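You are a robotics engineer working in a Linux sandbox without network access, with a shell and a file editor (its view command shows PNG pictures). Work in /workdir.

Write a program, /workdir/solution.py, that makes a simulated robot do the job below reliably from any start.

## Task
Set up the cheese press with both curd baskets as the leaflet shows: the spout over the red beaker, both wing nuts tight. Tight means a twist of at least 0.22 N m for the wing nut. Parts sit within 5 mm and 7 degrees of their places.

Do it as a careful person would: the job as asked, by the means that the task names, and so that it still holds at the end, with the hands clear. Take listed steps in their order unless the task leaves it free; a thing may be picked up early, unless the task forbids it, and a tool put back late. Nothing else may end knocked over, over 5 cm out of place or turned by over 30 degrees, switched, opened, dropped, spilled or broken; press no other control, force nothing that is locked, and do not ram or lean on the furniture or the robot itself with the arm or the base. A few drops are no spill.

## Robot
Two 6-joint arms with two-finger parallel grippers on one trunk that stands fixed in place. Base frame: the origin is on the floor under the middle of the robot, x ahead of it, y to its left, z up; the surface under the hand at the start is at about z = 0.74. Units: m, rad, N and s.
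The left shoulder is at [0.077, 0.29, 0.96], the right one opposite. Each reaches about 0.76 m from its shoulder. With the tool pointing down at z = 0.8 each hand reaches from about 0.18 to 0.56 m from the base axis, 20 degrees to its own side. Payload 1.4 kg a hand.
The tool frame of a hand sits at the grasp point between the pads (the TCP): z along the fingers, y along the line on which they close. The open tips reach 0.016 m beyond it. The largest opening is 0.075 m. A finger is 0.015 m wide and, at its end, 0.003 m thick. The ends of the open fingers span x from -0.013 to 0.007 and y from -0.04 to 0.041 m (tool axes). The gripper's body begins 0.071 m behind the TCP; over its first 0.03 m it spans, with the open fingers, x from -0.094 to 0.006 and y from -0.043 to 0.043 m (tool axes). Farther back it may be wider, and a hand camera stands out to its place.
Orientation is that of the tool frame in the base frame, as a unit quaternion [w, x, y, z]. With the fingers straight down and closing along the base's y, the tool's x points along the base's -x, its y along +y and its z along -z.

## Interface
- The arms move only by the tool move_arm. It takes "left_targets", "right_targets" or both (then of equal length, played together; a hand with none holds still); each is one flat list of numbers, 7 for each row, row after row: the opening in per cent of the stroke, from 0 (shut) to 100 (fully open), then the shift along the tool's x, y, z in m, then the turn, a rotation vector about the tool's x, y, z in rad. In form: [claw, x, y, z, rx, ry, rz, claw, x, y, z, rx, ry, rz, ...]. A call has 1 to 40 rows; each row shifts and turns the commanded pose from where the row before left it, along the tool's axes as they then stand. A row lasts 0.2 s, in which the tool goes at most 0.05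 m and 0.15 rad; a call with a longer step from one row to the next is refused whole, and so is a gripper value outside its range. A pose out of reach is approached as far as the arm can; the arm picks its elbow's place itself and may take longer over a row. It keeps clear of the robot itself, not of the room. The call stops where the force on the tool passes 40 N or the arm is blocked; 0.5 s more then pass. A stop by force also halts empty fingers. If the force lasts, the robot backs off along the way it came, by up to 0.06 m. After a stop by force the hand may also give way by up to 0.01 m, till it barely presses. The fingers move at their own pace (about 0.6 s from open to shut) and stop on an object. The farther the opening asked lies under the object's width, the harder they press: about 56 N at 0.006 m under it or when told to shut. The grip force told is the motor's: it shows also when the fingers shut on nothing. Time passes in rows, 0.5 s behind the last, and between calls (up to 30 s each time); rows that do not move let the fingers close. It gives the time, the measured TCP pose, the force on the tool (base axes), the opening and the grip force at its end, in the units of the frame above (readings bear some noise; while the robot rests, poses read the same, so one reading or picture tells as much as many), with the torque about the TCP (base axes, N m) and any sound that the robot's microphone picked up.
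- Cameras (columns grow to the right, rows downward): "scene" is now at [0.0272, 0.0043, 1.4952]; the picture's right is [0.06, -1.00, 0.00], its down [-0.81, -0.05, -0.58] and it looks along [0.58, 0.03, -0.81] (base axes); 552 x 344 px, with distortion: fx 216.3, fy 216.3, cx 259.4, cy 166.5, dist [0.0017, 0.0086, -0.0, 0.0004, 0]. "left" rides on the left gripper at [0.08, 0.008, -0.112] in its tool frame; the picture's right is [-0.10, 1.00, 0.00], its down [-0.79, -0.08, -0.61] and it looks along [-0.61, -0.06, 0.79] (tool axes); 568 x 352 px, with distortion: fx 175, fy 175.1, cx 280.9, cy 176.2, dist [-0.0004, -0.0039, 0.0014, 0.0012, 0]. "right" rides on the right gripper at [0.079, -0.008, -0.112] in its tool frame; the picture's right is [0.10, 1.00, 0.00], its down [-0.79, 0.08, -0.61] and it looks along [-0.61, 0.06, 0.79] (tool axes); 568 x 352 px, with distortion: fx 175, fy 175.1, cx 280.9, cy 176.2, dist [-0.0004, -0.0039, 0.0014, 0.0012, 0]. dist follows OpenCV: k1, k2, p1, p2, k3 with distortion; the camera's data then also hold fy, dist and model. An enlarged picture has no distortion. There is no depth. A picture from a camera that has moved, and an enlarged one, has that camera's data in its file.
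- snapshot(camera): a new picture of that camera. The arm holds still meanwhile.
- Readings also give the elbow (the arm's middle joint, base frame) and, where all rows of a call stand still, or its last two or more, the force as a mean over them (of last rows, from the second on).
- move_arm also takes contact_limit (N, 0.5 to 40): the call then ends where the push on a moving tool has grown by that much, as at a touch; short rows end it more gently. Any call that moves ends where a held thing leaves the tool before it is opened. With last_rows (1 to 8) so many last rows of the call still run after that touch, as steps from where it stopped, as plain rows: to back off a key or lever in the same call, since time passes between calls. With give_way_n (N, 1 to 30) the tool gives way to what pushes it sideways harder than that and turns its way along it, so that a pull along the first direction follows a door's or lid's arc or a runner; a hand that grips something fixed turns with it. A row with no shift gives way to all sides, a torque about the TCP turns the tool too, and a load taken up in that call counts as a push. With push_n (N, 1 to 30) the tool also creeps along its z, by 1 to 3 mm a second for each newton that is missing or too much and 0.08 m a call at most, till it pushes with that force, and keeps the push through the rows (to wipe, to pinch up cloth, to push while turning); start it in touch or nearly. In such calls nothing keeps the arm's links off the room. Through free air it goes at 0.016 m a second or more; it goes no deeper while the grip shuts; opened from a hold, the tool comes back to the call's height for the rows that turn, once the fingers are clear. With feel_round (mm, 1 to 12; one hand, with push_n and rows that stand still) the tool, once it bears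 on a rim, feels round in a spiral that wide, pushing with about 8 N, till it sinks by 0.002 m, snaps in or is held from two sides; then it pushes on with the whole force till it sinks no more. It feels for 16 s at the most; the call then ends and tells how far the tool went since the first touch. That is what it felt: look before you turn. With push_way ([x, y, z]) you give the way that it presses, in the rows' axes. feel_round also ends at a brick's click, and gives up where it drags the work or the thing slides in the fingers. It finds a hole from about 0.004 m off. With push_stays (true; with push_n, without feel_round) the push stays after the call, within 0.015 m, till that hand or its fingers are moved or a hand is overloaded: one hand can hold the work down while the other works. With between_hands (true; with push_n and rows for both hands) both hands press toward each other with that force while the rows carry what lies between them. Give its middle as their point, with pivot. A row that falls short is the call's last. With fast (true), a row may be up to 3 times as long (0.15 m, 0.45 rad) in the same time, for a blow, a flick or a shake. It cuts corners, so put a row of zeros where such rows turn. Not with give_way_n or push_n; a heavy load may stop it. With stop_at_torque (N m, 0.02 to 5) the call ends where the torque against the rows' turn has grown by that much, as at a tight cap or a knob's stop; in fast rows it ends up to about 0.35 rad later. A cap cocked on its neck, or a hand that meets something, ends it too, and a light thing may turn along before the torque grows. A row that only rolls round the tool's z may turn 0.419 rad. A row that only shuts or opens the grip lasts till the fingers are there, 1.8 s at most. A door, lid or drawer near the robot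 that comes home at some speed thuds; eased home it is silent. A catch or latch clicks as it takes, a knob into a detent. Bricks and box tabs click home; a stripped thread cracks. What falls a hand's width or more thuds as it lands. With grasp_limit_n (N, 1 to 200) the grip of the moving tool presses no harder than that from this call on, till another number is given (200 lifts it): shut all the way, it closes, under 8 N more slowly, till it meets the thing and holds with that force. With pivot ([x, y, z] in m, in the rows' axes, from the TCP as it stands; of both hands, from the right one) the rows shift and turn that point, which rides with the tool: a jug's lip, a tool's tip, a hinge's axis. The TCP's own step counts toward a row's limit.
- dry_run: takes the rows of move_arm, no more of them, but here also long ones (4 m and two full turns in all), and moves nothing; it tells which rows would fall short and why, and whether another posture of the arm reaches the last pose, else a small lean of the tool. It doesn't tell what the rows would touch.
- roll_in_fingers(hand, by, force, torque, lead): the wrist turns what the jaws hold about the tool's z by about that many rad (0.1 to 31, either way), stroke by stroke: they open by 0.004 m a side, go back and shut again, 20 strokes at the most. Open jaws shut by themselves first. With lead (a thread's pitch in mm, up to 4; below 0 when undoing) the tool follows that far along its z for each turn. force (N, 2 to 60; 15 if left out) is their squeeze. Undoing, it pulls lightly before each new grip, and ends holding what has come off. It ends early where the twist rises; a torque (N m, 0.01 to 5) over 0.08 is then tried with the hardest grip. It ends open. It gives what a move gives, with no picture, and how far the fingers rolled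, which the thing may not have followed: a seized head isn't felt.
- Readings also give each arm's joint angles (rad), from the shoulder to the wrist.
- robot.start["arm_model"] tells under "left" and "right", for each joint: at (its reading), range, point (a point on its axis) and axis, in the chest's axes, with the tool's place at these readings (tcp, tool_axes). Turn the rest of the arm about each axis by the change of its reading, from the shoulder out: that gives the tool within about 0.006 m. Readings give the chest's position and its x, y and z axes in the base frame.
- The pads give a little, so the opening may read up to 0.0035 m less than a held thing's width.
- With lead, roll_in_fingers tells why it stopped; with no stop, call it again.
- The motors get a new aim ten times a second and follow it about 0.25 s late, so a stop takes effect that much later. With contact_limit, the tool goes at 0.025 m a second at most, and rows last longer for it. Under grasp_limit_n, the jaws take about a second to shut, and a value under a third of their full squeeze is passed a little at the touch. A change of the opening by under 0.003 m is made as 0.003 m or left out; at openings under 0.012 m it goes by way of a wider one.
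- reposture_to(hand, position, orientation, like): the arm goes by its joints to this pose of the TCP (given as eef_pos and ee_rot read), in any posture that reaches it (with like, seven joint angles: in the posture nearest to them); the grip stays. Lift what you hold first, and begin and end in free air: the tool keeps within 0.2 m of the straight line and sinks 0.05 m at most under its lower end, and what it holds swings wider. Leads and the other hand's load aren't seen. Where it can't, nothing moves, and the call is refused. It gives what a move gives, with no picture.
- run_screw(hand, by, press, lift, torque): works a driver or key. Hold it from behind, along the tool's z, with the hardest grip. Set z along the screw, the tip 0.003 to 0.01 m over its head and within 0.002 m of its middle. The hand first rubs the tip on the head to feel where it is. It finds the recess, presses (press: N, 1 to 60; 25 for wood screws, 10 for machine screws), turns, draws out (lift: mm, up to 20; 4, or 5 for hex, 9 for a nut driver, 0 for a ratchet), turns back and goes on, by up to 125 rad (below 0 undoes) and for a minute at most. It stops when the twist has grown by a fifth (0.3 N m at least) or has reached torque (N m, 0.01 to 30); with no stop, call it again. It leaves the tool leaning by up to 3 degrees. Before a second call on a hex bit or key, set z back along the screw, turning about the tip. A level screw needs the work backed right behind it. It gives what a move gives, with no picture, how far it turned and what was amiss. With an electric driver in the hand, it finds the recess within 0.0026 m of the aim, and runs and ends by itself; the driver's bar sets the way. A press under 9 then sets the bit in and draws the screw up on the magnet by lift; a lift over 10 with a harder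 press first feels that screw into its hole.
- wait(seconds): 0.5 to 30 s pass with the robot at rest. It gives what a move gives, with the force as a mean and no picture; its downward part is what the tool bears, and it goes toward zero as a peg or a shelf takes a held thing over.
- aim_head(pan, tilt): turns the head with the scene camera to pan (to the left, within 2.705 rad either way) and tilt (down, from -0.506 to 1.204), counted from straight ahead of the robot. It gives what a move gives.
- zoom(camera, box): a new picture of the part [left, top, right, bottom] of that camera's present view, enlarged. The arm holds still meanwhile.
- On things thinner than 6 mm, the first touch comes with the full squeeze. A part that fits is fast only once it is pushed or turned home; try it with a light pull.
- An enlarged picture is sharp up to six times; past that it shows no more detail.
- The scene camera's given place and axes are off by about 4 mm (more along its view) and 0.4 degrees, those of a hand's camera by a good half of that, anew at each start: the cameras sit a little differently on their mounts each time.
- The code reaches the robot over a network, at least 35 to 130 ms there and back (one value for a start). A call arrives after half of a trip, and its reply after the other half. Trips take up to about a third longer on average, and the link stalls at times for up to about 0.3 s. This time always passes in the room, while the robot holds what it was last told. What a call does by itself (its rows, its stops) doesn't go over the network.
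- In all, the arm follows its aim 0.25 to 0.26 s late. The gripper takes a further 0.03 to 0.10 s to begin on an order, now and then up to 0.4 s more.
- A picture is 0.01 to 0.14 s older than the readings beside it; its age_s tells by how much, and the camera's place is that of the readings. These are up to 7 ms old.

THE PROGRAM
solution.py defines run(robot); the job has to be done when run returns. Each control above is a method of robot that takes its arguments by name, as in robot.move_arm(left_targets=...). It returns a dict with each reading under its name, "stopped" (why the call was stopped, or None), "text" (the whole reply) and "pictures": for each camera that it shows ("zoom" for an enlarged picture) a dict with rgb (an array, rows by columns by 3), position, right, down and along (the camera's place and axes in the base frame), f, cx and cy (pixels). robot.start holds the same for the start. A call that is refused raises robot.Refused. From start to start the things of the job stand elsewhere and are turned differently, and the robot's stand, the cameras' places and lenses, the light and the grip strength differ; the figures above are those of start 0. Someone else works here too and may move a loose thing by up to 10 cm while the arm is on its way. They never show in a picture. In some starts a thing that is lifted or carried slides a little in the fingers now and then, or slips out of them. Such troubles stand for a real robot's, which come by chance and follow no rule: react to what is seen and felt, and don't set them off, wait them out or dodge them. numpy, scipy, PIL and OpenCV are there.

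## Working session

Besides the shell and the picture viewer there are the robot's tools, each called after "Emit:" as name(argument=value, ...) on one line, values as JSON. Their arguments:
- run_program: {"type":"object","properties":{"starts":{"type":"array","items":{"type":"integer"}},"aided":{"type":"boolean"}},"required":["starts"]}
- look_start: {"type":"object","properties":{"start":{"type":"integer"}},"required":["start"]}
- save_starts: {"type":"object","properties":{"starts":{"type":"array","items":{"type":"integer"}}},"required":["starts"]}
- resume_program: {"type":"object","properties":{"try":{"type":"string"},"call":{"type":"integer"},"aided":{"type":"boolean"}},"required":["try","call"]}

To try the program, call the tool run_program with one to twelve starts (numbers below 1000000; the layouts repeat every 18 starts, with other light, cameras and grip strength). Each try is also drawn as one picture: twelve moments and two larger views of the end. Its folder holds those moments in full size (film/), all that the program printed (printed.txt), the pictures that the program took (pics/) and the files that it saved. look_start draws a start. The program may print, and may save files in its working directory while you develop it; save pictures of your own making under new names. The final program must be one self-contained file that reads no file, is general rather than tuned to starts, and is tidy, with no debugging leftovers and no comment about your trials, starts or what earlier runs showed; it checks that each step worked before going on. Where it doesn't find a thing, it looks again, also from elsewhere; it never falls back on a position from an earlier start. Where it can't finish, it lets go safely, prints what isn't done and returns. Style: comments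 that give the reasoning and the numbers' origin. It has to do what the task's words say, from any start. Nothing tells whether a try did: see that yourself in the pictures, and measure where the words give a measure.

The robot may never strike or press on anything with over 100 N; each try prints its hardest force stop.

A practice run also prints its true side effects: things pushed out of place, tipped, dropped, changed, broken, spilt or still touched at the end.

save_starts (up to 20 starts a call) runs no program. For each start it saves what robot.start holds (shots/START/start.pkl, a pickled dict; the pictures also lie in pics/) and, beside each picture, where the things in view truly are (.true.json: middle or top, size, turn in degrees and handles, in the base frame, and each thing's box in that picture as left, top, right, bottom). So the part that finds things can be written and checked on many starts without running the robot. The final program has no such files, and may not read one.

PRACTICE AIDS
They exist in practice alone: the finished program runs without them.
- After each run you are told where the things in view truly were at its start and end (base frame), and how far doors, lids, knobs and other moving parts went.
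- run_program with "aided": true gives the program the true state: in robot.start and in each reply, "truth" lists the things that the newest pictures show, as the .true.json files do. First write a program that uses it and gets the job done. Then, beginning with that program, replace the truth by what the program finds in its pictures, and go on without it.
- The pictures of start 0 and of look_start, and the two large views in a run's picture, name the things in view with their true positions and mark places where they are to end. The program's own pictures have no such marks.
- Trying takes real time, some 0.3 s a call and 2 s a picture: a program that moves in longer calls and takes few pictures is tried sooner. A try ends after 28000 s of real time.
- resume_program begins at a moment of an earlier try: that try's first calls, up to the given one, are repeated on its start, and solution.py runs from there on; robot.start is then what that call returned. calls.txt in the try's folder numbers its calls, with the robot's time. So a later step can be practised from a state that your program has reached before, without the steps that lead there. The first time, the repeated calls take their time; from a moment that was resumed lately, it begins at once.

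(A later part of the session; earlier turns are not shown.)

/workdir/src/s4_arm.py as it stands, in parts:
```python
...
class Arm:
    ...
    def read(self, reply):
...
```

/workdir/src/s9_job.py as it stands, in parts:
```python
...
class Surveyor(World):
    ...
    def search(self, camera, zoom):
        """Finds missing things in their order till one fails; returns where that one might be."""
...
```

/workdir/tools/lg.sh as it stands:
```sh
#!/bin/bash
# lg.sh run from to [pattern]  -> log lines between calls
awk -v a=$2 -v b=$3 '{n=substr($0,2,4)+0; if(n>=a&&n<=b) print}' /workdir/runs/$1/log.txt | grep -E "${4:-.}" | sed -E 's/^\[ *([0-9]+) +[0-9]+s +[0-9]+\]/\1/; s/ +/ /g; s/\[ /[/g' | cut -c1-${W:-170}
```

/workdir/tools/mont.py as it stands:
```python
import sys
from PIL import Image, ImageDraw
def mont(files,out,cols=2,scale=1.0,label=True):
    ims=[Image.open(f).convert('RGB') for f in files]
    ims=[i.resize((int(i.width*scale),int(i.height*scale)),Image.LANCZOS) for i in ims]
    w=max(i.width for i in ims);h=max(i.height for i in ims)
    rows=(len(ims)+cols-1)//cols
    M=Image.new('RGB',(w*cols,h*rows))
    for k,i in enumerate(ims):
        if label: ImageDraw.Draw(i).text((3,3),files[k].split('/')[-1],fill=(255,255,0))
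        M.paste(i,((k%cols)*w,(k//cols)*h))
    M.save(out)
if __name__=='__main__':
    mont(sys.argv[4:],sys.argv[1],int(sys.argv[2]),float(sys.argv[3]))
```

```bash
cd /workdir; for x in "56 951" "56 1159" "60 514" "68 596" "68 1098" "62 650" "67 1119" "59 310"; do set -- $x; echo "=== $x"; W=150 tools/lg.sh 041_start$1 $(($2-22)) $2 '>> move|grip|arrival|STOPPED|SOUND|fit (left|right) (wing|drip|basket)|JOLT|travel|lower' | tail -14; done
```

```text
=== 56 951
931 fit left wing nut n=216 sc=0.82 d=[-2.1 -1.4 1.4] [8.9 -12.6 -0.3] chi=2.7 sig=[2.4 0.9 2.4]
931 >> move wing nut [0.354 -0.013 0.749] right pinch 0 cost 2.1 lean -34 to press [0.28 0.114 0.954]
933 travel left to [0.065 0.624 1.077] q [1.49 0.01 -0.11 -0.3 0.01 0.01]
934 travel right to [0.37 -0.029 0.8 ] q [0.41 0.86 -0.02 -0.71 0.6 -1.28]
937 fit right wing nut n=201 sc=0.70 d=[-1.6 0.5 -1.3] [0.3 0.4 0.1] chi=2.3 sig=[1.4 0.8 1.2]
937 JOLT right wing nut n=201 sc=0.78 d=[-1.8 0.6 -0.7] [2.3 1.5 0.6] chi=1.9 sig=[4.2 1.4 4.2]
939 fit right wing nut n=225 sc=0.72 d=[0.2 -0.1 -0.5] [0.1 0.1 0. ] chi=1.4 sig=[0.4 0.5 0.3]
947 lower right above 2.7 miss [0.2 0.1 -2.7] F [-3.7, -1.2, 3.6]
948 grip right 0.0 -> 42.1 30.6N
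950 fit right wing nut n=229 sc=0.78 d=[-0.8 0.6 -0.1] [0.5 -0.5 0.4] chi=0.7 sig=[1.6 1.7 1.5]
950 arrival lean 54 slid [-0.5 -0.1 0.8] [-0.2 0.4 0.4]
951 STOPPED stopped in row 6 (right hand): the held thing left the tool; the commanded pose is now the measured one
951 SOUND heard: thud
951 !! TROUBLE the right arm was stopped in row 6 (right hand): the held thing left the tool; the commanded pose is now the measured one @ send:225 < 
=== 56 1159
1137 travel right to [0.085 -0.608 1.064] q [-1.5 0. -0.09 -0.3 0. 0. ]
1138 travel left to [0.197 -0.064 0.799] q [-0.85 0.68 0.29 -0.89 -0.53 1.55]
1143 fit left wing nut n=200 sc=0.81 d=[-1.3 -0.6 1.4] [0. 0.2 0.5] chi=2.4 sig=[1.7 0.8 1.6]
1145 fit left wing nut n=216 sc=0.69 d=[0.3 -0.6 0.2] [-0.1 0. 0.1] chi=1.6 sig=[0.5 0.5 0.3]
1155 lower left above 0.5 miss [0.9 0.2 -0.5] F [0.6, 0.8, 3.8]
1156 grip left 0.0 -> 42.1 30.3N
1158 fit left wing nut n=225 sc=0.77 d=[0.5 -0.6 0. ] [-0.3 0.1 -0.2] chi=0.5 sig=[1.6 1.7 1.5]
1158 arrival lean -30 slid [-0.4 0.1 3.6] [0.4 0.4 0.1]
1159 STOPPED stopped in row 7 (left hand): the held thing left the tool; the commanded pose is now the measured one
1159 SOUND heard: thud
1159 !! TROUBLE the left arm was stopped in row 7 (left hand): the held thing left the tool; the commanded pose is now the measured one @ send:225 < s
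=== 60 514
494 >> move basket [0.499 0.257 0.74 ] left pinch 0 cost 0.7 lean 20 to press [0.526 0.062 0.801]
495 travel left to [0.452 0.251 0.834] q [-0.09 0.53 0.15 -0.79 -0.35 -1.25]
498 fit left basket n=255 sc=0.78 d=[-1.2 2.3 -2.2] [0.2 0.3 0.2] chi=3.2 sig=[1.3 1. 0.9]
501 fit left basket n=282 sc=0.78 d=[-0.1 -0.1 -0.4] [0. 0. -0.] chi=1.1 sig=[0.5 0.4 0.4]
510 lower left above 0.3 miss [-0.6 -0.5 -0.3] F [-0.4, -0.8, 1.7]
511 grip left 0.0 -> 3.2 54.8N
513 fit left basket n=257 sc=0.87 d=[0.7 -0.7 0.2] [0.1 -0.3 -0. ] chi=0.6 sig=[2.1 2.1 1.6]
513 arrival lean 20 slid [1. 0.2 -0.2] [0.1 0. -0.1]
514 STOPPED stopped in row 5 (left hand): the held thing left the tool; the commanded pose is now the measured one
514 !! TROUBLE the left arm was stopped in row 5 (left hand): the held thing left the tool; the commanded pose is now the measured one @ send:225 < se
=== 68 596
574 grip left 36.0 -> 35.7 0.0N
579 >> move wing nut [0.232 0.143 0.748] right pinch 0 cost 0.7 lean 10 to chassis [0.457 -0.206 0.748]
580 travel left to [0.09 0.62 1.063] q [1.51 0. -0.08 -0.32 -0.01 -0. ]
581 travel right to [0.231 0.13 0.803] q [1.15 0.92 -0.39 -0.6 0.05 0.24]
586 fit right wing nut n=234 sc=0.88 d=[-1.3 2. 3.9] [0.2 0.7 0.4] chi=4.2 sig=[1.2 1.1 1.3]
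588 fit right wing nut n=284 sc=0.86 d=[-0.3 0.1 0.4] [0. 0.1 0.1] chi=1.6 sig=[0.3 0.4 0.3]
594 lower right above 0.1 miss [-0.2 0.5 -0.1] F [-0.9, -1.5, 1.5]
595 grip right 0.0 -> 43.1 31.3N
596 STOPPED stopped in row 6 (right hand): the held thing left the tool; the commanded pose is now the measured one
=== 68 1098
1076 grip right 58.0 -> 58.0 0.0N
1078 fit right wing nut n=206 sc=0.82 d=[-3.4 0.6 -0.9] [-5.1 -14.2 -0.1] chi=2.3 sig=[2.4 0.9 2.5]
1079 >> move wing nut [0.428 -0.209 0.748] right pinch 0 cost 2.2 lean -34 to press [0.405 0.111 0.95 ]
1080 travel right to [0.421 -0.224 0.8 ] q [-0.14 0.63 0.45 -1.09 0.59 -1.81]
1083 fit right wing nut n=201 sc=0.76 d=[-1.5 -2.4 -2.9] [0.8 -0. -0.1] chi=3.9 sig=[1.7 1. 1.4]
1085 fit right wing nut n=222 sc=0.68 d=[-0.2 0.3 -0.8] [0.1 0.2 -0. ] chi=1.7 sig=[0.5 0.6 0.3]
1094 lower right above 2.6 miss [-0.3 -0.6 -2.6] F [-3.4, -2.3, 5.8]
1095 grip right 0.0 -> 42.2 30.7N
1097 fit right wing nut n=228 sc=0.78 d=[1.4 2.1 0.2] [0.2 0. 0.2] chi=1.7 sig=[1.7 1.7 1.6]
1097 arrival lean 53 slid [-1.3 0.4 1.1] [-0.5 1. -0.2]
1098 STOPPED stopped in row 29 (right hand): the held thing left the tool; the commanded pose is now the measured one
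1098 SOUND heard: thud
1098 !! TROUBLE the right arm was stopped in row 29 (right hand): the held thing left the tool; the commanded pose is now the measured one @ send:225 
=== 62 650
630 fit left wing nut n=183 sc=0.86 d=[0.6 -0.2 0.1] [0.1 -0.4 -0.6] chi=1.5 sig=[0.4 0.5 0.3]
647 lower left above 1.7 miss [-0. -0.8 -1.7] F [-1.2, 0.0, 2.2]
649 STOPPED stopped in row 1 (left hand): the held thing left the tool; the commanded pose is now the measured one
650 fit left wing nut n=188 sc=0.27 d=[0.1 -0.2 -0.1] [-0.3 0.1 -0.2] chi=0.9 sig=[0.3 0.4 0.3]
650 JOLT left wing nut n=188 sc=0.39 d=[0.4 -1.6 -14.8] [3.9 4.5 10.8] chi=4.1 sig=[4.3 4.3 4. ]
=== 67 1119
1097 fit right wing nut n=174 sc=0.82 d=[0. -0. -0.] [-0.1 0. 0.3] chi=0.5 sig=[0.3 0.5 0.3]
1116 lower right above 1.8 miss [-0.9 -1.2 -1.8] F [-1.0, -0.5, 0.5]
1118 STOPPED stopped in row 1 (right hand): the held thing left the tool; the commanded pose is now the measured one
1118 SOUND heard: thud
1119 fit right wing nut n=160 sc=0.16 d=[0.1 -0.1 0.5] [-0.1 -0.3 -0.1] chi=1.6 sig=[0.3 0.5 0.3]
1119 JOLT right wing nut n=160 sc=0.45 d=[6. 1.9 -7.1] [0.1 -0.3 -4.9] chi=2.5 sig=[4.3 4.3 4. ]
=== 59 310
288 fit right drip plate n=338 sc=0.83 d=[-2.6 0. -0.2] [-0.1 0. -0. ] chi=1.7 sig=[1.7 1.7 1.7]
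288 arrival lean 40 slid [-0. -1.6 0.8] [-0.1 0.1 0. ]
289 travel right to [0.369 0.079 0.919] q [0.83 0.48 0.02 -1.13 0.15 0.2 ]
292 fit right drip plate n=289 sc=0.74 d=[0.1 0.1 -0.2] [0. 0.2 0. ] chi=0.8 sig=[0.4 0.3 0.3]
292 fit right follower n=110 sc=0.53 d=[0.6 1. 1.5] [0.1 -0.3 0.1] chi=1.5 sig=[1.1 1.1 1.1]
293 fit scene follower not in view
297 fit right drip plate n=342 sc=0.76 d=[-0.1 0. -0.1] [0. 0.1 -0. ] chi=0.4 sig=[0.4 0.3 0.3]
297 fit right follower n=76 sc=0.56 d=[-0.5 0.1 -0.7] [-0. 0.1 0. ] chi=1.7 sig=[0.5 0.6 0.5]
298 JOLT scene drip plate n=18 sc=0.95 d=[5.2 4.9 -0.2] [11. -16.5 -0.1] chi=2.9 sig=[4.3 4.3 4. ]
298 fit scene follower not in view
309 lower right above 13.8 miss [-0.5 -1.7 -13.8] F [2.1, 2.8, 3.3]
310 fit right drip plate n=465 sc=0.28 d=[-0.4 -0.2 0.2] [0.3 0.8 0. ] chi=0.8 sig=[1.1 1.4 3.9]
310 JOLT right drip plate n=465 sc=0.47 d=[-2.5 -2.4 1.3] [-13. 15. 0.3] chi=2.8 sig=[4.4 4.5 5.6]
310 fit right follower not in view
```

```bash
cd /workdir; W=170 tools/lg.sh 041_start62 590 655; echo; W=170 tools/lg.sh 041_start67 1040 1120
```

```text
592 lower left above 0.1 miss [0.5 -1. -0.1] F [9.1, -4.9, 3.3]
593 fit left washer n=78 sc=0.86 d=[-0.1 0. 0.1] [0.2 0.2 -0. ] chi=0.6 sig=[0.4 0.4 0.4]
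593 fit left bar n=111 sc=0.92 d=[0.1 0.4 0. ] [0. -0.1 0.1] chi=0.8 sig=[0.6 0.6 0.6]
593 fit left press n=35 sc=0.91 d=[0.1 -0.1 -0. ] [-0. 0. 0.] chi=0.2 sig=[0.6 0.6 0.4]
593 ONROD washer along,across,z [-0.6 0.4 6.9] elev 39 tilt 0.8
595 grip left 36.0 -> 35.7 0.2N
597 fit left washer n=83 sc=0.80 d=[-0.9 0.2 0.1] [0. 0.3 -0.1] chi=0.7 sig=[1.6 1.4 1.3]
598 fit scene washer n=44 sc=0.65 d=[-0.2 0.3 0.2] [-0. -0. -0.] chi=0.5 sig=[0.7 0.8 0.9]
598 == moved washer off seat [-0.1 -0.1 0.1] [0. -0.1 120. ] | est-true [-0.1 1.2 -1.1] true [0.486, 0.123, 0.945] tilt 0 yaw -54.0
598 >> screw wing nut False
598 CHECKPOINT cp0598 call 598
598 >> fill wing nut
598 >> move wing nut [0.284 0.049 0.749] left pinch 0 cost 2.6 lean -28 to press [0.486 0.124 0.951]
599 travel left to [0.28 0.031 0.799] q [-1.08 0.99 -0.29 -0.28 0.28 -0.61]
600 settle left miss [0.6 -1. 0.5] 0.55
601 fit left wing nut n=179 sc=0.87 d=[-1.6 0.3 0.5] [-1.9 1.4 -0.6] chi=3.5 sig=[0.9 0.9 1. ]
603 settle left miss [0.6 -1.6 2.2] 0.42
604 fit left wing nut n=191 sc=0.86 d=[0.4 0.3 0.1] [-0.7 0.7 0.1] chi=2.5 sig=[0.4 0.5 0.4]
605 settle left miss [-0. 0.6 1.5] 0.37
612 lower left above 2.4 miss [0.2 -0. -2.4] F [1.7, -5.5, 2.4]
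613 grip left 0.0 -> 42.0 33.2N
619 fit left wing nut n=187 sc=0.69 d=[-1.4 1. -0.1] [-1.4 -0.8 0.8] chi=1.2 sig=[1.6 1.6 1.5]
619 arrival lean 63 slid [-1.4 0.2 1.5] [1.4 1.4 1.3]
620 travel left to [0.475 0.123 0.996] q [-0.52 0.04 0.5 -1.59 0.34 0.14]
623 settle left miss [0.3 -0.7 2.8] 0.30
624 fit scene press n=265 sc=0.81 d=[0.5 -0.3 -0.1] [-0. -0.1 0.1] chi=0.9 sig=[1. 1.1 0.4]
625 fit left wing nut n=181 sc=0.66 d=[-0.1 -0. -0.1] [0.4 0.3 -1. ] chi=1.3 sig=[0.3 0.6 0.3]
625 JOLT left wing nut n=181 sc=0.78 d=[-0.6 0. -0.2] [0.2 0.3 16.4] chi=2.3 sig=[4.3 4.3 4. ]
625 fit left bar n=130 sc=0.91 d=[0.3 1.3 0.8] [0.1 -0.2 0.2] chi=1.7 sig=[1.1 0.9 1.1]
625 fit left press n=44 sc=0.74 d=[0.2 0. 0. ] [-0. 0. 0.] chi=0.7 sig=[0.6 0.7 0.3]
626 fit scene wing nut not in view
626 fit scene bar n=27 sc=0.94 d=[0.2 -0.3 -0.1] [0. 0. 0.] chi=0.9 sig=[0.4 0.5 0.4]
626 fit scene press n=85 sc=0.74 d=[-0.1 -0.1 -0.1] [0. 0.1 -0. ] chi=1.3 sig=[0.2 0.3 0.3]
628 settle left miss [-0.1 -0.8 1. ] 0.19
629 fit scene press n=278 sc=0.81 d=[-0. -0.1 -0.1] [-0. -0. -0.] chi=0.4 sig=[0.3 0.3 0.3]
630 fit left wing nut n=183 sc=0.86 d=[0.6 -0.2 0.1] [0.1 -0.4 -0.6] chi=1.5 sig=[0.4 0.5 0.3]
630 fit left bar n=142 sc=0.86 d=[-0.3 -1. 0.2] [-0. -0.3 -0.2] chi=2.6 sig=[0.7 0.8 0.8]
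630 fit left press n=44 sc=0.77 d=[-0. -0.1 0. ] [0. 0. -0.] chi=0.5 sig=[0.7 0.7 0.2]
631 fit scene wing nut not in view
631 fit scene bar n=87 sc=0.88 d=[0.3 -0. 0. ] [0. -0. -0.] chi=0.8 sig=[0.3 0.4 0.3]
631 fit scene press n=84 sc=0.74 d=[-0.1 -0. -0.1] [0. 0.1 -0. ] chi=1.0 sig=[0.1 0.2 0.3]
638 settle left miss [-0.4 0.3 -1.4] 0.31
647 lower left above 1.7 miss [-0. -0.8 -1.7] F [-1.2, 0.0, 2.2]
649 STOPPED stopped in row 1 (left hand): the held thing left the tool; the commanded pose is now the measured one
650 fit left wing nut n=188 sc=0.27 d=[0.1 -0.2 -0.1] [-0.3 0.1 -0.2] chi=0.9 sig=[0.3 0.4 0.3]
650 JOLT left wing nut n=188 sc=0.39 d=[0.4 -1.6 -14.8] [3.9 4.5 10.8] chi=4.1 sig=[4.3 4.3 4. ]
650 fit left bar n=155 sc=0.84 d=[1.1 0.7 0.4] [-0.6 -0.4 0.3] chi=6.0 sig=[0.7 0.7 0.6]
650 fit left press n=27 sc=0.64 d=[-0. 0.2 -0. ] [0. 0. 0.] chi=0.7 sig=[0.7 0.7 0.2]
650 !! TROUBLE the wing nut is not seen in the hand @ watch:257 < set_down:287 < move:214
650 >> recover 
650 >> clear_hands 
650 >> lose wing nut
651 SOUND heard: thud
651 grip left 58.0 -> 57.7 0.1N
653 travel left to [0.076 0.613 1.077] q [1.51 -0.01 -0.11 -0.29 0.01 -0. ]
654 fit scene press n=303 sc=0.77 d=[-0.1 0. 0. ] [0. 0. -0.] chi=0.7 sig=[0.2 0.3 0.3]
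655 fit scene parts board n=275 sc=0.85 d=[-1. 0.3 -0.3] [-0.2 0.1 0.1] chi=5.7 sig=[0.2 0.3 0.5]

1049 lower right above 2.6 miss [-0.3 -0.1 -2.6] F [6.8, 3.6, 3.2]
1050 settle right miss [0.9 0.3 -1.4] 0.68
1051 fit scene press n=330 sc=0.76 d=[-0. -0. -0.] [0. -0. 0.] chi=0.6 sig=[0.3 0.3 0.3]
1052 fit right wing nut n=179 sc=0.81 d=[-0.1 -0.1 -0. ] [0.2 -0.2 0.3] chi=0.8 sig=[0.3 0.5 0.3]
1052 fit right bar n=175 sc=0.85 d=[-0. -0. -0.2] [0.1 0. -0.1] chi=0.8 sig=[0.8 0.7 0.6]
1052 fit right press n=44 sc=0.82 d=[-0.1 0.1 0. ] [0. -0. 0.] chi=0.4 sig=[0.7 0.7 0.2]
1053 fit scene wing nut not in view
1053 fit scene bar n=108 sc=0.95 d=[0.1 0.1 -0.1] [-0. 0. 0.1] chi=0.5 sig=[0.5 0.3 0.3]
1053 fit scene press not in view
1057 settle right miss [0.1 -0.4 0.7] 0.13
1065 lower right above 3.0 miss [-3.3 -1.1 -3. ] F [-9.7, -6.2, -3.0]
1072 settle right miss [-0.6 0.1 1.7] 0.09
1073 fit scene press n=329 sc=0.76 d=[0. -0.1 -0. ] [0. -0. -0.] chi=0.5 sig=[0.3 0.3 0.3]
1074 fit right wing nut n=178 sc=0.81 d=[-0.3 -0.4 0. ] [-0.9 0.7 0.3] chi=2.1 sig=[0.3 0.4 0.3]
1074 fit right bar n=191 sc=0.80 d=[1.2 -1. 0.4] [0.1 -0. -0.3] chi=2.5 sig=[0.8 0.7 0.7]
1074 fit right press n=44 sc=0.90 d=[-0. 0.2 -0. ] [0. -0. 0.] chi=0.6 sig=[0.7 0.7 0.2]
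1075 fit scene wing nut not in view
1075 fit scene bar n=103 sc=0.96 d=[0.2 0.2 -0. ] [-0. 0. 0.1] chi=1.0 sig=[0.5 0.3 0.3]
1075 fit scene press not in view
1080 settle right miss [-0.4 -0.2 1.9] 0.26
1087 lower right above 0.4 miss [0.2 0.6 -0.4] F [-3.2, -1.2, -0.7]
1089 lower right above 9.5 miss [1.6 -1.1 -9.5] F [-9.8, -7.3, -2.1]
1092 fit right wing nut n=168 sc=0.80 d=[-0.2 -0.1 -0.1] [-0.3 0.3 0.3] chi=0.9 sig=[0.3 0.4 0.3]
1092 fit right bar n=240 sc=0.67 d=[-0.5 0.4 -0.3] [0.1 0. 0.1] chi=1.4 sig=[0.8 0.6 0.6]
1092 JOLT right bar n=240 sc=0.74 d=[-0.3 -0.4 -1.1] [-2.8 0.5 0.2] chi=3.0 sig=[1.3 1.2 1.2]
1092 fit right press n=24 sc=0.83 d=[0.4 -0.2 -0. ] [0. 0. -0.1] chi=1.6 sig=[0.6 0.7 0.2]
1095 settle right miss [0.1 0.2 1.1] 0.03
1096 fit scene press n=328 sc=0.75 d=[-0. -0.1 -0. ] [0. -0. 0.] chi=0.5 sig=[0.4 0.3 0.3]
1097 fit right wing nut n=174 sc=0.82 d=[0. -0. -0.] [-0.1 0. 0.3] chi=0.5 sig=[0.3 0.5 0.3]
1097 fit right bar n=198 sc=0.76 d=[0.7 -0.3 0.8] [0.2 -0. -0.2] chi=2.6 sig=[0.6 0.6 0.4]
1097 fit right press n=44 sc=0.88 d=[-0.2 0.3 0. ] [-0. -0. 0.1] chi=1.3 sig=[0.6 0.7 0.2]
1098 fit scene wing nut not in view
1098 fit scene bar n=102 sc=0.96 d=[0.1 0.1 -0. ] [-0. 0. 0.1] chi=0.7 sig=[0.5 0.3 0.3]
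1098 fit scene press not in view
1100 settle right miss [0.3 0.2 0.6] 0.25
1116 lower right above 1.8 miss [-0.9 -1.2 -1.8] F [-1.0, -0.5, 0.5]
1118 STOPPED stopped in row 1 (right hand): the held thing left the tool; the commanded pose is now the measured one
1118 SOUND heard: thud
1119 fit right wing nut n=160 sc=0.16 d=[0.1 -0.1 0.5] [-0.1 -0.3 -0.1] chi=1.6 sig=[0.3 0.5 0.3]
1119 JOLT right wing nut n=160 sc=0.45 d=[6. 1.9 -7.1] [0.1 -0.3 -4.9] chi=2.5 sig=[4.3 4.3 4. ]
1119 fit right bar n=124 sc=0.82 d=[-0.9 1.1 -0.1] [0. -0.1 0.2] chi=2.5 sig=[0.7 0.6 0.7]
1119 fit right press not in view
1119 !! TROUBLE the wing nut is not seen in the hand @ watch:257 < set_down:287 < move:214
1119 >> recover 
1119 >> clear_hands 
1119 >> lose wing nut
1120 grip right 58.0 -> 57.7 0.0N
```

```bash
cd /workdir; rm -f view/*; python tools/mont.py view/a.png 3 0.9 runs/041_start62/fits/0625.jpg runs/041_start62/fits/0630.jpg runs/041_start62/fits/0650.jpg runs/041_start67/fits/1074.jpg runs/041_start67/fits/1097.jpg runs/041_start67/fits/1119.jpg; W=170 tools/lg.sh 041_start67 975 1050 | grep -v scene
```

```text
975 settle right miss [0.6 1.3 -0.6] 0.27
976 fit right wing nut n=234 sc=0.84 d=[0.3 0.6 -0.1] [-0. 0.3 0.4] chi=1.2 sig=[1.2 1.2 1.1]
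977 settle right miss [0.7 0.2 -2.9] 0.23
978 fit right wing nut n=251 sc=0.85 d=[-0.3 -0. -0.8] [-0. 0.1 0. ] chi=2.2 sig=[0.3 0.4 0.4]
979 settle right miss [-0.3 -0.1 -2.4] 0.25
985 lower right above -0.3 miss [-0.3 -1.2 0.3] F [6.9, 0.4, 0.7]
986 grip right 0.0 -> 43.1 34.7N
988 fit right wing nut n=210 sc=0.85 d=[-0.8 0.5 0. ] [-0.7 0.3 0. ] chi=0.7 sig=[1.6 1.7 1.5]
988 arrival lean 36 slid [1.6 -0.1 4.5] [-0.5 -0.7 0.4]
989 travel right to [0.465 -0.39 0.775] q [-0.08 0.65 0.27 -1.12 -0.58 -1.28]
990 settle right miss [-0.7 -1.2 -2.1] 0.51
997 lower right above 10.2 miss [-0.8 0.9 -10.2] F [0.0, 0.7, 3.8]
999 grip right 58.0 -> 58.0 0.1N
1001 fit right wing nut n=251 sc=0.83 d=[-2.2 -1.6 0.6] [2.6 -15.9 -0.1] chi=2.1 sig=[2.5 0.9 2.3]
1002 == moved wing nut off seat [-0.5 0.3 2.1] [-0.3 -0.3 15.9] | est-true [-1.1 -2. 0.7] true [0.467, -0.39, 0.748] tilt 90 yaw 8.0
1002 >> move wing nut [0.464 -0.381 0.749] right pinch 0 cost 3.1 lean -25 to press [0.589 0.09 0.952]
1003 travel right to [0.467 -0.397 0.8 ] q [-0.46 1.01 -0.4 -0.41 0.37 -0.91]
1004 settle right miss [-0.3 -1.5 -0.2] 0.26
1005 fit right wing nut n=168 sc=0.77 d=[-2.1 -1.3 -1.3] [-0.1 0.4 -0.1] chi=2.9 sig=[1. 0.7 1. ]
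1006 settle right miss [-0.8 -0.6 -2.3] 0.12
1007 fit right wing nut n=178 sc=0.74 d=[-0.3 -0.3 -0.5] [-0.1 0. 0. ] chi=1.7 sig=[0.3 0.4 0.3]
1008 settle right miss [-0.9 -0.3 -1.4] 0.16
1016 lower right above 1.5 miss [-0.2 -0.8 -1.5] F [2.7, -2.3, 2.6]
1017 grip right 0.0 -> 42.0 34.0N
1019 fit right wing nut n=177 sc=0.87 d=[-0.9 0.6 -0.7] [-0.4 0.7 -0.6] chi=0.9 sig=[1.6 1.7 1.5]
1019 arrival lean 64 slid [-0.6 -0.3 1.9] [-0.6 0.3 -0.7]
1020 travel right to [0.583 0.081 0.993] q [0.62 0.72 -0.42 -1.45 0.08 0.04]
1025 settle right miss [-0.2 -0.5 2.6] 0.35
1029 fit right wing nut n=177 sc=0.81 d=[-0. -0.2 -0.1] [0.1 -0.3 0.4] chi=0.8 sig=[0.3 0.5 0.3]
1029 fit right bar n=132 sc=0.92 d=[0.1 -0. 1.2] [0.2 0. -0.1] chi=1.4 sig=[1.1 0.9 1.2]
1029 fit right press n=44 sc=0.80 d=[-0. 0.1 0. ] [-0. -0. 0.] chi=0.7 sig=[0.7 0.7 0.2]
1033 settle right miss [0.2 0.1 1.1] 0.21
1035 fit right wing nut n=177 sc=0.81 d=[-0.1 -0.1 -0. ] [0.3 -0.3 0.2] chi=0.9 sig=[0.3 0.5 0.3]
1035 fit right bar n=189 sc=0.81 d=[0.1 -0.2 0.5] [0. 0.2 -0.1] chi=2.3 sig=[0.7 0.6 0.5]
1035 fit right press n=44 sc=0.89 d=[-0.7 0.4 -0.1] [-0. 0. 0.1] chi=2.5 sig=[0.7 0.7 0.2]
1037 settle right miss [0.2 -0.2 -1.1] 0.19
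1049 lower right above 2.6 miss [-0.3 -0.1 -2.6] F [6.8, 3.6, 3.2]
1050 settle right miss [0.9 0.3 -1.4] 0.68
```

View /workdir/view/a.png

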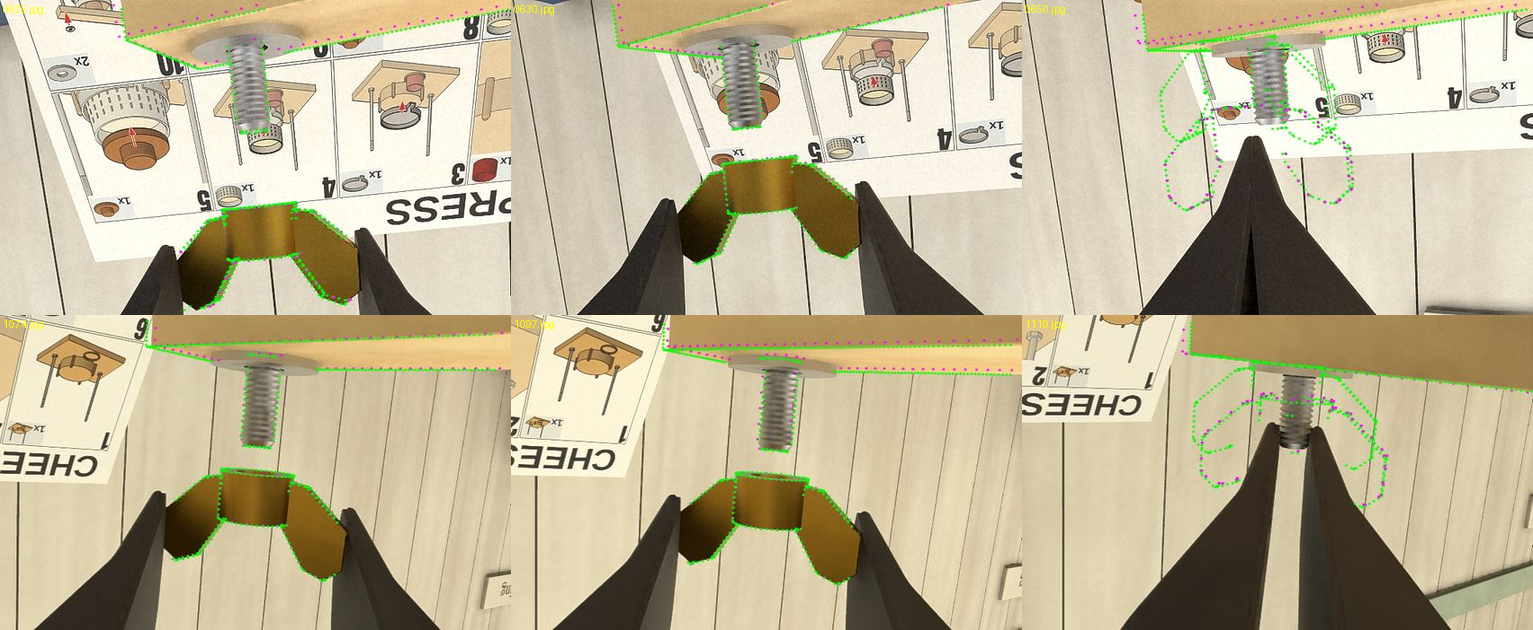

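```bash
cd /workdir; cat > /tmp/ins.py <<'E'
import re,glob,sys
for f in sorted(glob.glob('runs/0[34]*/log.txt')):
    L=open(f).read().splitlines();cur=None
    for l in L:
        if '>> move' in l:
            if cur: print(cur)
            cur=None
            if re.search(r'>> move '+sys.argv[1]+r'.*to press',l): cur=f[5:16]+' '+l[1:5]+' '+re.search(r'(left|right) pinch \d',l).group(0);st=0
        elif cur:
            if 'arrival' in l: cur+=' lean '+re.search(r'lean (\S+)',l).group(1);st=1
            elif st and '] lower' in l: cur+=' |'+re.search(r'above (\S+)',l).group(1)
            elif 'ONROD' in l: cur+=' ON '+l.split('z ')[1]
            elif 'STOPPED' in l: cur+=' STOP'
            elif 'TROUBLE' in l: cur+=' TR:'+l.split('TROUBLE')[1][:30];print(cur);cur=None
            elif '== moved' in l: print(cur);cur=None
E
python /tmp/ins.py 'wing nut' | sed -E 's/ +/ /g' | cut -c1-150
```

```text
030_start1/ 616 left pinch 0
030_start1/ 1142 right pinch 0
030_start3/ 674 right pinch 0 TR: the wing nut is not where it 
031_start13 804 right pinch 0 STOP TR: the right arm was stopped in 
031_start2/ 677 right pinch 0
031_start8/ 659 left pinch 0
035_start0/ 665 right pinch 0 ON [-0.3 0.2 1.3] elev 69 tilt 0.8
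035_start0/ 752 right pinch 0 ON [-0.2 0.2 0.1] elev -42 tilt 1.1
035_start11 628 left pinch 0 ON [-0.1 -0. 0.6] elev 73 tilt 0.6
035_start11 747 left pinch 0 TR: the wing nut is not where it 
035_start11 807 left pinch 0 ON [ 0.7 0.3 -0.2] elev 7 tilt 0.4
035_start13 791 right pinch 0 STOP TR: the right arm was stopped in 
035_start13 978 left pinch 0 TR: the fingers met something on 
035_start14 641 left pinch 0 STOP TR: the left arm was stopped in r
035_start17 630 right pinch 0 TR: the right arm cannot reach th
035_start17 677 right pinch 0 ON [-1.9 0. 0.3] elev 5 tilt 0.7
035_start17 875 left pinch 0 ON [-0.2 -0.1 1.1] elev 70 tilt 0.1
035_start3/ 682 left pinch 0 ON [-0. -0.1 1.4] elev 83 tilt 0.2
035_start3/ 764 right pinch 0 ON [-0.2 -0.1 2.5] elev 77 tilt 0.2Traceback (most recent call last):
  File "/tmp/ins.py", line 10, in <module>
    if 'arrival' in l: cur+=' lean '+re.search(r'lean (\S+)',l).group(1);st=1
                                     ^^^^^^^^^^^^^^^^^^^^^^^^^^^^^^^^
AttributeError: 'NoneType' object has no attribute 'group'
```

```bash
cd /workdir; sed -i "s/if 'arrival' in l:/if '] arrival' in l:/; s/runs\/0\[34\]\*/runs\/0[34][16]*/" /tmp/ins.py; cp /tmp/ins.py tools/ins.py; python /tmp/ins.py 'wing nut' | sed -E 's/ +/ /g' | cut -c1-150 | tail -50
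```

```text
031_start13 804 right pinch 0 STOP TR: the right arm was stopped in 
031_start2/ 677 right pinch 0
031_start8/ 659 left pinch 0
036_start38 695 right pinch 0 TR: the wing nut has slid too far
036_start43 705 right pinch 0 lean 60 |3.1 |3.2 |2.4 |3.3 |3.4 |-0.1 |3.1 ON [-1.3 -0.1 0.4] elev 2 tilt 0.8
036_start48 724 right pinch 0 lean 57 |0.2 |3.2 ON [-0.9 -0.5 0.5] elev 4 tilt 0.2 STOP TR: the right arm was stopped in 
036_start48 826 left pinch 0 TR: the wing nut is not where it 
036_start51 750 left pinch 0 lean 85 |2.0 |3.1 |0.2 |2.1 ON [-0.7 0.3 0.1] elev -24 tilt 0.4
036_start51 1034 right pinch 0 lean 85 |-0.9 |3.8 ON [-0.3 -0.1 0.1] elev -32 tilt 1.1
036_start52 621 right pinch 0 lean 64 |-1.1 |3.4 ON [-0.8 -0.1 0.5] elev -1 tilt 0.6
041_start54 1043 right pinch 0 lean -55 |0.3 |3.9 ON [0.1 0.1 1.4] elev 68 tilt 0.9
041_start54 1319 right pinch 0 lean 75 |-2.0 |3.7 ON [-0.4 0.1 -0.1] elev -42 tilt 1.1
041_start56 652 right pinch 0 lean -51 |-1.7 |4.2 ON [ 0.1 -0. 1. ] elev 72 tilt 0.5
041_start56 931 right pinch 0 lean 54 STOP TR: the right arm was stopped in 
041_start62 598 left pinch 0 lean 63 |1.7 STOP TR: the wing nut is not seen in t
041_start62 770 left pinch 0 lean 89 |1.7 |11.7 |1.9 |11.5 |2.6 |0.1 |2.6 ON [-0.4 -0. 0.1] elev -30 tilt 0.4
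041_start63 648 right pinch 0 lean 60 |3.5 |3.8 |-1.2 |3.2 ON [-0.5 -0.1 0.5] elev 2 tilt 0.4
041_start63 974 right pinch 0 lean 85 |-0.7 |2.3 ON [-0.2 -0.2 -0.3] elev -34 tilt 0.6
041_start64 653 right pinch 0 lean 70 |3.3 |3.3 |-1.0 |2.4 ON [-0.2 -0.4 0.2] elev -7 tilt 0.3
041_start66 670 right pinch 0 lean 59 |4.2 |3.7 |3.9 |4.3 |3.9 |0.1 |3.9 ON [-1.9 1.3 1.5] elev 1 tilt 2.7
041_start66 1074 right pinch 0 lean -50 |-1.2 |4.0 ON [-0.2 -0.1 1.5] elev 75 tilt 0.4
041_start67 933 right pinch 0 TR: the wing nut is not where it 
041_start67 1002 right pinch 0 lean 64 |2.6 |3.0 |0.4 |9.5 |1.8 STOP TR: the wing nut is not seen in t
041_start67 1157 right pinch 2 lean 75 |-0.3 |2.2 ON [-0.2 -0.1 0.1] elev -43 tilt 0.6
041_start68 750 left pinch 0 lean 9 |0.2 |5.1 ON [-0.9 -0.8 2. ] elev 51 tilt 0.1
041_start68 1079 right pinch 0 lean 53 STOP TR: the right arm was stopped in 
041_start68 1175 left pinch 0 lean -54 |3.4 |0.5 |4.1 ON [-0.6 -0. 1.3] elev 71 tilt 0.4
041_start70 640 right pinch 0 lean 62 |-0.5 |3.4 ON [ 0.6 -0.4 0.6] elev -1 tilt 0.4
041_start70 974 left pinch 0 lean -54 |-0.5 STOP ON [-0.5 -0.3 1.3] elev 67 tilt 0.8
```

```bash
cd /workdir; cat > tools/slides.py <<'E'
import re,glob,sys
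import numpy as np
for f in sorted(glob.glob('runs/0[34]*/log.txt')):
    L=open(f).read().splitlines();held=None;out=[];n=0
    for i,l in enumerate(L):
        m=re.search(r'>> move (.+?) \[.*(left|right) pinch',l)
        if m: name,side=m.groups();held=None
        if re.search(r'\] grip \w+ 0.0 ->',l) and 'name' in dir() and name: held=0;n+=1
        if held is None: continue
        if '] lower' in l or '== moved' in l or 'TROUBLE' in l: held=None;name=None;continue
        if 'left the tool' in l: out.append(f'{l[1:5]} {name} OUT '+re.search(r'row \d+',l).group(0)+f' after {held} looks');held=None;name=None;continue
        m=re.search(rf'(fit|JOLT) {side} {name} n=\d+ sc=(\S+) d=\[(.*?)\] \[(.*?)\] chi=(\S+)',l)
        if m:
            d=np.array(m.group(3).split(),float);r=np.array(m.group(4).split(),float)
            if m.group(1)=='fit': held+=1
            if float(m.group(2))>.5 and (np.linalg.norm(d)>(4 if held==1 else 1.2) or np.linalg.norm(r)>(5 if held==1 else 2.5)): out.append(f'{l[1:5]} {name} look{held} {m.group(1)} {d} {r}')
    if out: print(f[5:16],n,'picks');[print('   ',re.sub(' +',' ',o)) for o in out]
E
python tools/slides.py | cut -c1-120
```

```text
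030_start1/ 13 picks
     189 basket look1 fit [ 0.6 -4.1 0.1] [0.1 0.5 0.1]
     330 basket look1 fit [ 1.8 5.4 -0.2] [0. 0.2 0.2]
     441 bar look3 JOLT [0.4 0.1 1.8] [-0. -1. 0.]
     445 bar look4 fit [ 0.4 -0.8 -1.9] [-0.5 1.8 -0.2]
    1168 wing nut look1 fit [ 5.7 0.7 -0.1] [ 0.1 -1. -0.3]
030_start3/ 11 picks
     317 basket look1 fit [ 2. -4.8 0.6] [ 0. -0.3 -0.1]
031_start13 14 picks
     194 basket look1 fit [ 0.9 4. -0.7] [-0.2 0.2 0.1]
    1002 wing nut look1 JOLT [-0.7 0.3 -0.7] [-14.8 -2.7 0. ]
031_start2/ 12 picks
     243 basket look1 fit [-0.1 5.5 -0.4] [-0.3 -0. 0.2]
     490 bar look2 JOLT [ 8. 0.2 -5.5] [2.3 1.1 0.1]
     491 bar look3 JOLT [-9.4 -0.5 -0. ] [-1.3 0.4 -0.3]
     598 washer look2 fit [-1. 0.5 0.5] [-0.2 -0.5 0. ]
     648 washer look1 fit [-3.1 2.2 1.4] [-0.1 -1.4 0. ]
     652 washer look2 fit [-1.1 -2.1 1.4] [ 0.6 -0.4 0. ]
     655 washer look3 fit [-0.8 -1.4 0.9] [ 0.6 -0.2 -0. ]
    1047 wing nut look1 fit [4.5 2.9 1. ] [-4.7 -1.1 7.8]
    1051 wing nut look2 JOLT [-0.5 -0.1 5.4] [ 1.2 -2. -1.5]
    1056 wing nut look3 JOLT [-0.4 0. -0.1] [ 4. 0.4 -1.4]
031_start3/ 24 picks
     425 tray look1 fit [ 5.1 -2.9 0.7] [-0.3 -0. 1.2]
     698 drip plate look1 fit [2.5 3.2 0.4] [ 0.4 -0.9 -0. ]
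    1853 drip plate look1 fit [ 6.5 0.6 -1.3] [-0.5 0.4 -0.1]
    1853 drip plate look1 JOLT [ 6.5 0.2 -0.7] [-0.8 -0. -0. ]
031_start7/ 12 picks
     625 bar look4 fit [-1.2 0.1 1.8] [ 0.5 0.2 -0.3]
031_start8/ 12 picks
     203 basket look2 fit [-1.8 0.8 -1.4] [ 0.8 1.5 -0. ]
032_start17 1 picks
     150 beaker look2 fit [ 1. 0. -0.1] [-0.1 -3.3 0. ]
035_start0/ 13 picks
     239 basket look1 fit [ 1.1 4.3 -0.3] [ 0.1 -0.1 0.1]
     376 drip plate look1 fit [-3.4 -2.8 0. ] [-0.1 -0.2 -0.1]
     419 basket look1 fit [ 1.1 5.5 -0.1] [-0. 0.1 -0.1]
035_start10 7 picks
     417 tray look1 fit [-3.1 -2.8 -0.4] [-0. 0.5 3.8]
035_start11 14 picks
     110 beaker look3 fit [1.5 0.5 0.9] [-0.1 0.2 0. ]
035_start13 14 picks
     222 basket look1 fit [ 2.7 4.5 -0. ] [-0.3 -0.5 0.2]
     558 bar look2 fit [ 0.3 -0.2 1.2] [-0.2 -0.7 -0.1]
035_start17 14 picks
     212 basket look2 fit [-0.8 0.8 -1.3] [0.7 1. 0. ]
     327 drip plate look1 fit [-4.8 -2.3 -0.3] [ 0. 0.1 -0.1]
     609 washer look3 fit [ 1.2 1.4 -1.7] [-1.3 2.4 0. ]
     649 wing nut look1 fit [ -0.8 0.6 -12.7] [-12.8 -4. -0.2]
035_start3/ 14 picks
     315 basket look1 fit [ 3.9 -3.8 0.5] [ 0.3 -0.1 -0.2]
035_start6/ 8 picks
     934 basket look2 fit [-0.6 -1.2 -2.7] [-1.3 0.7 -0. ]
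036_start38 11 picks
     244 basket look1 fit [1.8 4.8 0.3] [-0.4 -0.1 0.2]
036_start41 9 picks
     360 basket look1 fit [-0.9 -4.1 0.5] [-0. 0. -0.1]
036_start44 11 picks
     463 bar look2 fit [-0.9 0.7 0.5] [ 0. 2. -0.]
     470 bar look4 JOLT [-2.2 1.1 2.4] [-1.5 5.7 0.1]
036_start45 9 picks
     224 basket look1 fit [-0.4 4.4 -0.8] [0. 0.3 0.1]
036_start48 12 picks
     171 tray look1 fit [-4.1 0.1 -0. ] [-0.1 0. 2.2]
     748 wing nut look1 fit [-1.1 -1.5 -0.3] [ 1.4 -4.9 0.4]
036_start51 14 picks
     447 bar OUT row 8 after 1 looks
     769 wing nut look1 fit [-0.8 1.4 -0.5] [-3.5 -8.1 -0.1]
036_start52 12 picks
     206 basket look1 fit [ 3.9 2.4 -0.2] [-0. -0. 0.1]
     648 wing nut look3 JOLT [-1.1 -0.5 -0. ] [ 0.4 -0.2 10.8]
     925 wing nut look1 fit [ 0.3 -0.1 -0.4] [11.8 1.5 0.4]
041_start54 12 picks
     551 tray look2 fit [-0.8 -0.2 -1.7] [-0.3 0.9 0.2]
     551 tray look2 JOLT [-0.2 -0.3 -2.7] [-1. 0.8 -0.5]
     621 basket look2 fit [-1.4 1.1 -0.9] [1.2 1.5 0. ]
     725 drip plate look1 fit [-3.8 -3.9 0.6] [-0.3 0.1 -0.1]
041_start56 14 picks
     257 basket look1 fit [ 0. 4.6 -0.1] [-0.1 -0.1 0.1]
     916 wing nut look1 fit [3. 0.5 0.8] [ 7.2 14.1 -0.8]
     951 wing nut OUT row 6 after 1 looks
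    1159 wing nut OUT row 7 after 1 looks
041_start58 5 picks
     274 drip plate OUT row 6 after 1 looks
041_start60 9 picks
     514 basket OUT row 5 after 1 looks
     660 basket look3 fit [2. 0.2 0.5] [0. 0. 0.]
     859 follower look2 fit [-1. 0.2 -2. ] [ 0.6 2.1 -0. ]
041_start62 13 picks
     475 bar look4 fit [0.3 1.3 0.4] [ 0.2 -0.9 0.4]
     625 wing nut look2 JOLT [-0.6 0. -0.2] [ 0.2 0.3 16.4]
041_start63 12 picks
     668 wing nut look1 fit [-1.4 -3.8 0.1] [-2.2 -0.3 0.8]
041_start64 11 picks
     137 beaker look2 JOLT [ 0.1 1.2 -6.1] [ 0.4 1.2 -0. ]
     221 basket look1 fit [2.3 5.2 0.6] [-0.7 -0.8 0.1]
     398 basket look1 fit [0.8 5.7 1.1] [ 0.2 0.7 -0.2]
     529 bar look4 fit [-1.3 0.8 1. ] [0.4 0.5 0.1]
041_start66 13 picks
     211 basket look1 fit [ 2.6 3.4 -0.5] [0. 0.2 0.1]
041_start67 16 picks
     243 basket look1 fit [2.2 4.5 0.2] [-0. -0.1 0.1]
041_start68 17 picks
     554 washer look3 fit [-0.7 0. 1.2] [-4.4 4.3 -0. ]
     596 wing nut OUT row 6 after 0 looks
    1098 wing nut OUT row 29 after 1 looks
    1155 wing nut look1 fit [ 1.3 -0.3 0.3] [-1.7 -1.1 -4.6]
041_start70 13 picks
     670 wing nut look3 JOLT [-1.2 -0.6 -0.3] [-1.1 0.6 11.5]
```

```bash
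cd /workdir; free -g | head -2; nproc; W=170 tools/lg.sh 041_start60 0 900 'find|>> move|== moved|draw_near|TROUB' | cut -c1-150 | awk 'NR<=60' | grep -v 'MISSING' ; ls runs/041_start60/*.pkl
```

```text
               total        used        free      shared  buff/cache   available
Mem:               3           0           3           0           0           3
2
22 find scene press [0.526 0.063 0.74 ] tilt 0 | est-true [0.3 2.9 2.5] true [0.502, 0.062, 0.851] tilt 0 yaw -96.0
26 find scene leaflet [0.881 0.152 0.739] tilt 1 
30 find scene basket [0.34 0.273 0.74 ] tilt 0 | est-true [0.4 2.7 0. ] true [0.34, 0.27, 0.766] tilt 0 yaw -74.0
34 find scene basket [0.501 0.258 0.74 ] tilt 0 | est-true [0.5 2.7 -0. ] true [0.5, 0.255, 0.766] tilt 0 yaw -90.0
38 find scene tray [0.372 -0.139 0.74 ] tilt 0 | est-true [-0.1 2.5 -0.1] true [0.362, -0.14, 0.749] tilt 0 yaw -96.0
39 find scene drip plate [0.56 -0.151 0.74 ] tilt 0 | est-true [0.1 2.2 0.5] true [0.56, -0.153, 0.752] tilt 0 yaw -62.0
43 find scene bar [0.393 -0.345 0.74 ] tilt 0 | est-true [-0.6 2.5 0. ] true [0.394, -0.347, 0.749] tilt 0 yaw 8.0
47 find scene follower [0.43 0.51 0.74] tilt 0 | est-true [-0.3 3.1 0. ] true [0.43, 0.507, 0.756] tilt 0 yaw -114.0
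51 find scene follower [0.579 0.405 0.74 ] tilt 0 | est-true [0.1 2.7 -0. ] true [0.579, 0.402, 0.756] tilt 0 yaw 132.0
55 find scene parts board [0.445 -0.266 0.74 ] tilt 0 
59 find scene beaker [0.349 0.098 0.74 ] tilt 0 | est-true [0.5 2. -0. ] true [0.349, 0.096, 0.756] tilt 0 yaw -36.0
63 find scene washer [0.47 -0.266 0.756] tilt 0 | est-true [0. 2.2 -0. ] true [0.47, -0.268, 0.757] tilt 0 yaw -90.0
67 find scene washer [0.517 -0.266 0.756] tilt 0 | est-true [0. 2.2 -0. ] true [0.517, -0.268, 0.757] tilt 0 yaw -90.0
218 !! TROUBLE a wing nut is not found @ peek:97
244 find scene wing nut [0.284 0.056 0.748] tilt 90 | est-true [-0.5 2. 0.3] true [0.273, 0.056, 0.748] tilt 90 yaw -99.0
356 find right wing nut [0.545 -0.313 0.748] tilt 90 | est-true [-4.8 3.9 0.2] true [0.553, -0.328, 0.748] tilt 90 yaw 17.0
400 >> move beaker [0.349 0.098 0.74 ] left pinch 0 cost 0.6 lean 10 to press [0.443 0.071 0.763]
445 == moved beaker off seat [-0.2 -0.1 1.9] [0.1 -0.2 100.4] | est-true [-0.5 2.2 0.9] true [0.444, 0.069, 0.779] tilt 0 yaw -32.0
445 >> move tray [0.372 -0.139 0.74 ] left pinch 0 cost 0.9 lean 20 to press [0.526 0.062 0.797]
494 == moved tray off seat [-0.3 1.1 0.6] [0.1 0.1 -0.1] | est-true [-0.5 2.1 -0.4] true [0.517, 0.061, 0.807] tilt 0 yaw -96.0
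494 >> move basket [0.499 0.257 0.74 ] left pinch 0 cost 0.7 lean 20 to press [0.526 0.062 0.801]
514 !! TROUBLE the left arm was stopped in row 5 (left hand): the held thing left the tool; the commanded pose is now the measured one @ send:225 < se
539 find scene basket [0.43 0.238 0.74 ] tilt 0 | est-true [-0.7 2.4 0. ] true [0.431, 0.236, 0.766] tilt 0 yaw -78.0
539 >> move basket [0.43 0.238 0.74 ] left pinch 0 cost 1.3 lean 20 to press [0.526 0.062 0.801]
543 !! TROUBLE the basket is not where it was @ pick_up:229 < move:213
568 find scene basket [0.501 0.238 0.74 ] tilt 0 | est-true [-1. 2.8 -0. ] true [0.502, 0.235, 0.766] tilt 0 yaw -77.0
568 >> move basket [0.323 0.277 0.74 ] left pinch 0 cost 1.6 lean 20 to press [0.526 0.062 0.801]
620 == moved basket off seat [-2.3 -0.1 -0.1] [0. -0. -49.9] | est-true [-0.8 2.1 -1.1] true [0.527, 0.062, 0.828] tilt 0 yaw 142.0
620 >> move basket [0.526 0.064 0.801] right pinch 0 cost 2.6 lean 35 to press [0.526 0.062 0.801]
684 == moved basket off seat [-0.7 -1.1 0.3] [-0.2 -0.1 -50.1] | est-true [-0.9 2.6 -0.7] true [0.526, 0.06, 0.828] tilt 0 yaw 142.0
684 >> move follower [0.429 0.51 0.74 ] left pinch 0 cost 1.0 lean 20 to press [0.525 0.062 0.829]
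736 == moved follower off seat [-0.8 0.8 0.7] [0. 0.1 50. ] | est-true [-1.3 2.5 -0.5] true [0.528, 0.06, 0.846] tilt 0 yaw -160.0
736 >> move drip plate [0.558 -0.151 0.74 ] right pinch 0 cost 1.3 lean 35 to press [0.527 0.062 0.854]
779 == moved drip plate off seat [-1.2 0.8 -0.2] [-0. 0. 100.2] | est-true [0. 2.1 -0.8] true [0.527, 0.061, 0.867] tilt 0 yaw -60.0
779 >> move basket [0.5 0.238 0.74 ] left pinch 0 cost 0.9 lean 30 to press [0.526 0.062 0.865]
832 == moved basket off seat [0.5 -0.8 0.2] [0. -0.1 129.9] | est-true [-0.7 2.5 -0.8] true [0.526, 0.059, 0.892] tilt 0 yaw -43.0
832 >> move follower [0.577 0.404 0.74 ] left pinch 0 cost 1.2 lean 30 to press [0.526 0.062 0.893]
896 == moved follower off seat [1.2 1. 0.4] [0. 0. 59.9] | est-true [0.3 2.7 -0.5] true [0.527, 0.058, 0.91] tilt 0 yaw 97.0
runs/041_start60/cp0008.pkl
runs/041_start60/cp0356.pkl
runs/041_start60/cp0400.pkl
runs/041_start60/cp0445.pkl
runs/041_start60/cp0494.pkl
runs/041_start60/cp0539.pkl
runs/041_start60/cp0568.pkl
runs/041_start60/cp0684.pkl
runs/041_start60/cp0736.pkl
runs/041_start60/cp0779.pkl
runs/041_start60/cp0832.pkl
runs/041_start60/cp0896.pkl
runs/041_start60/cp0905.pkl
runs/041_start60/cp0913.pkl
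runs/041_start60/cp0921.pkl
runs/041_start60/cp0929.pkl
```

```bash
cd /workdir; rm -f view/*; ls runs/041_start60/film | tail -5; python - <<'E'
from PIL import Image
im=Image.open('/workdir/runs/041_start60/film.png');print(im.size)
E
```

```text
07_452s.png
08_623s.png
09_857s.png
10_951s.png
11_1108s.png
(1280, 1000)
```

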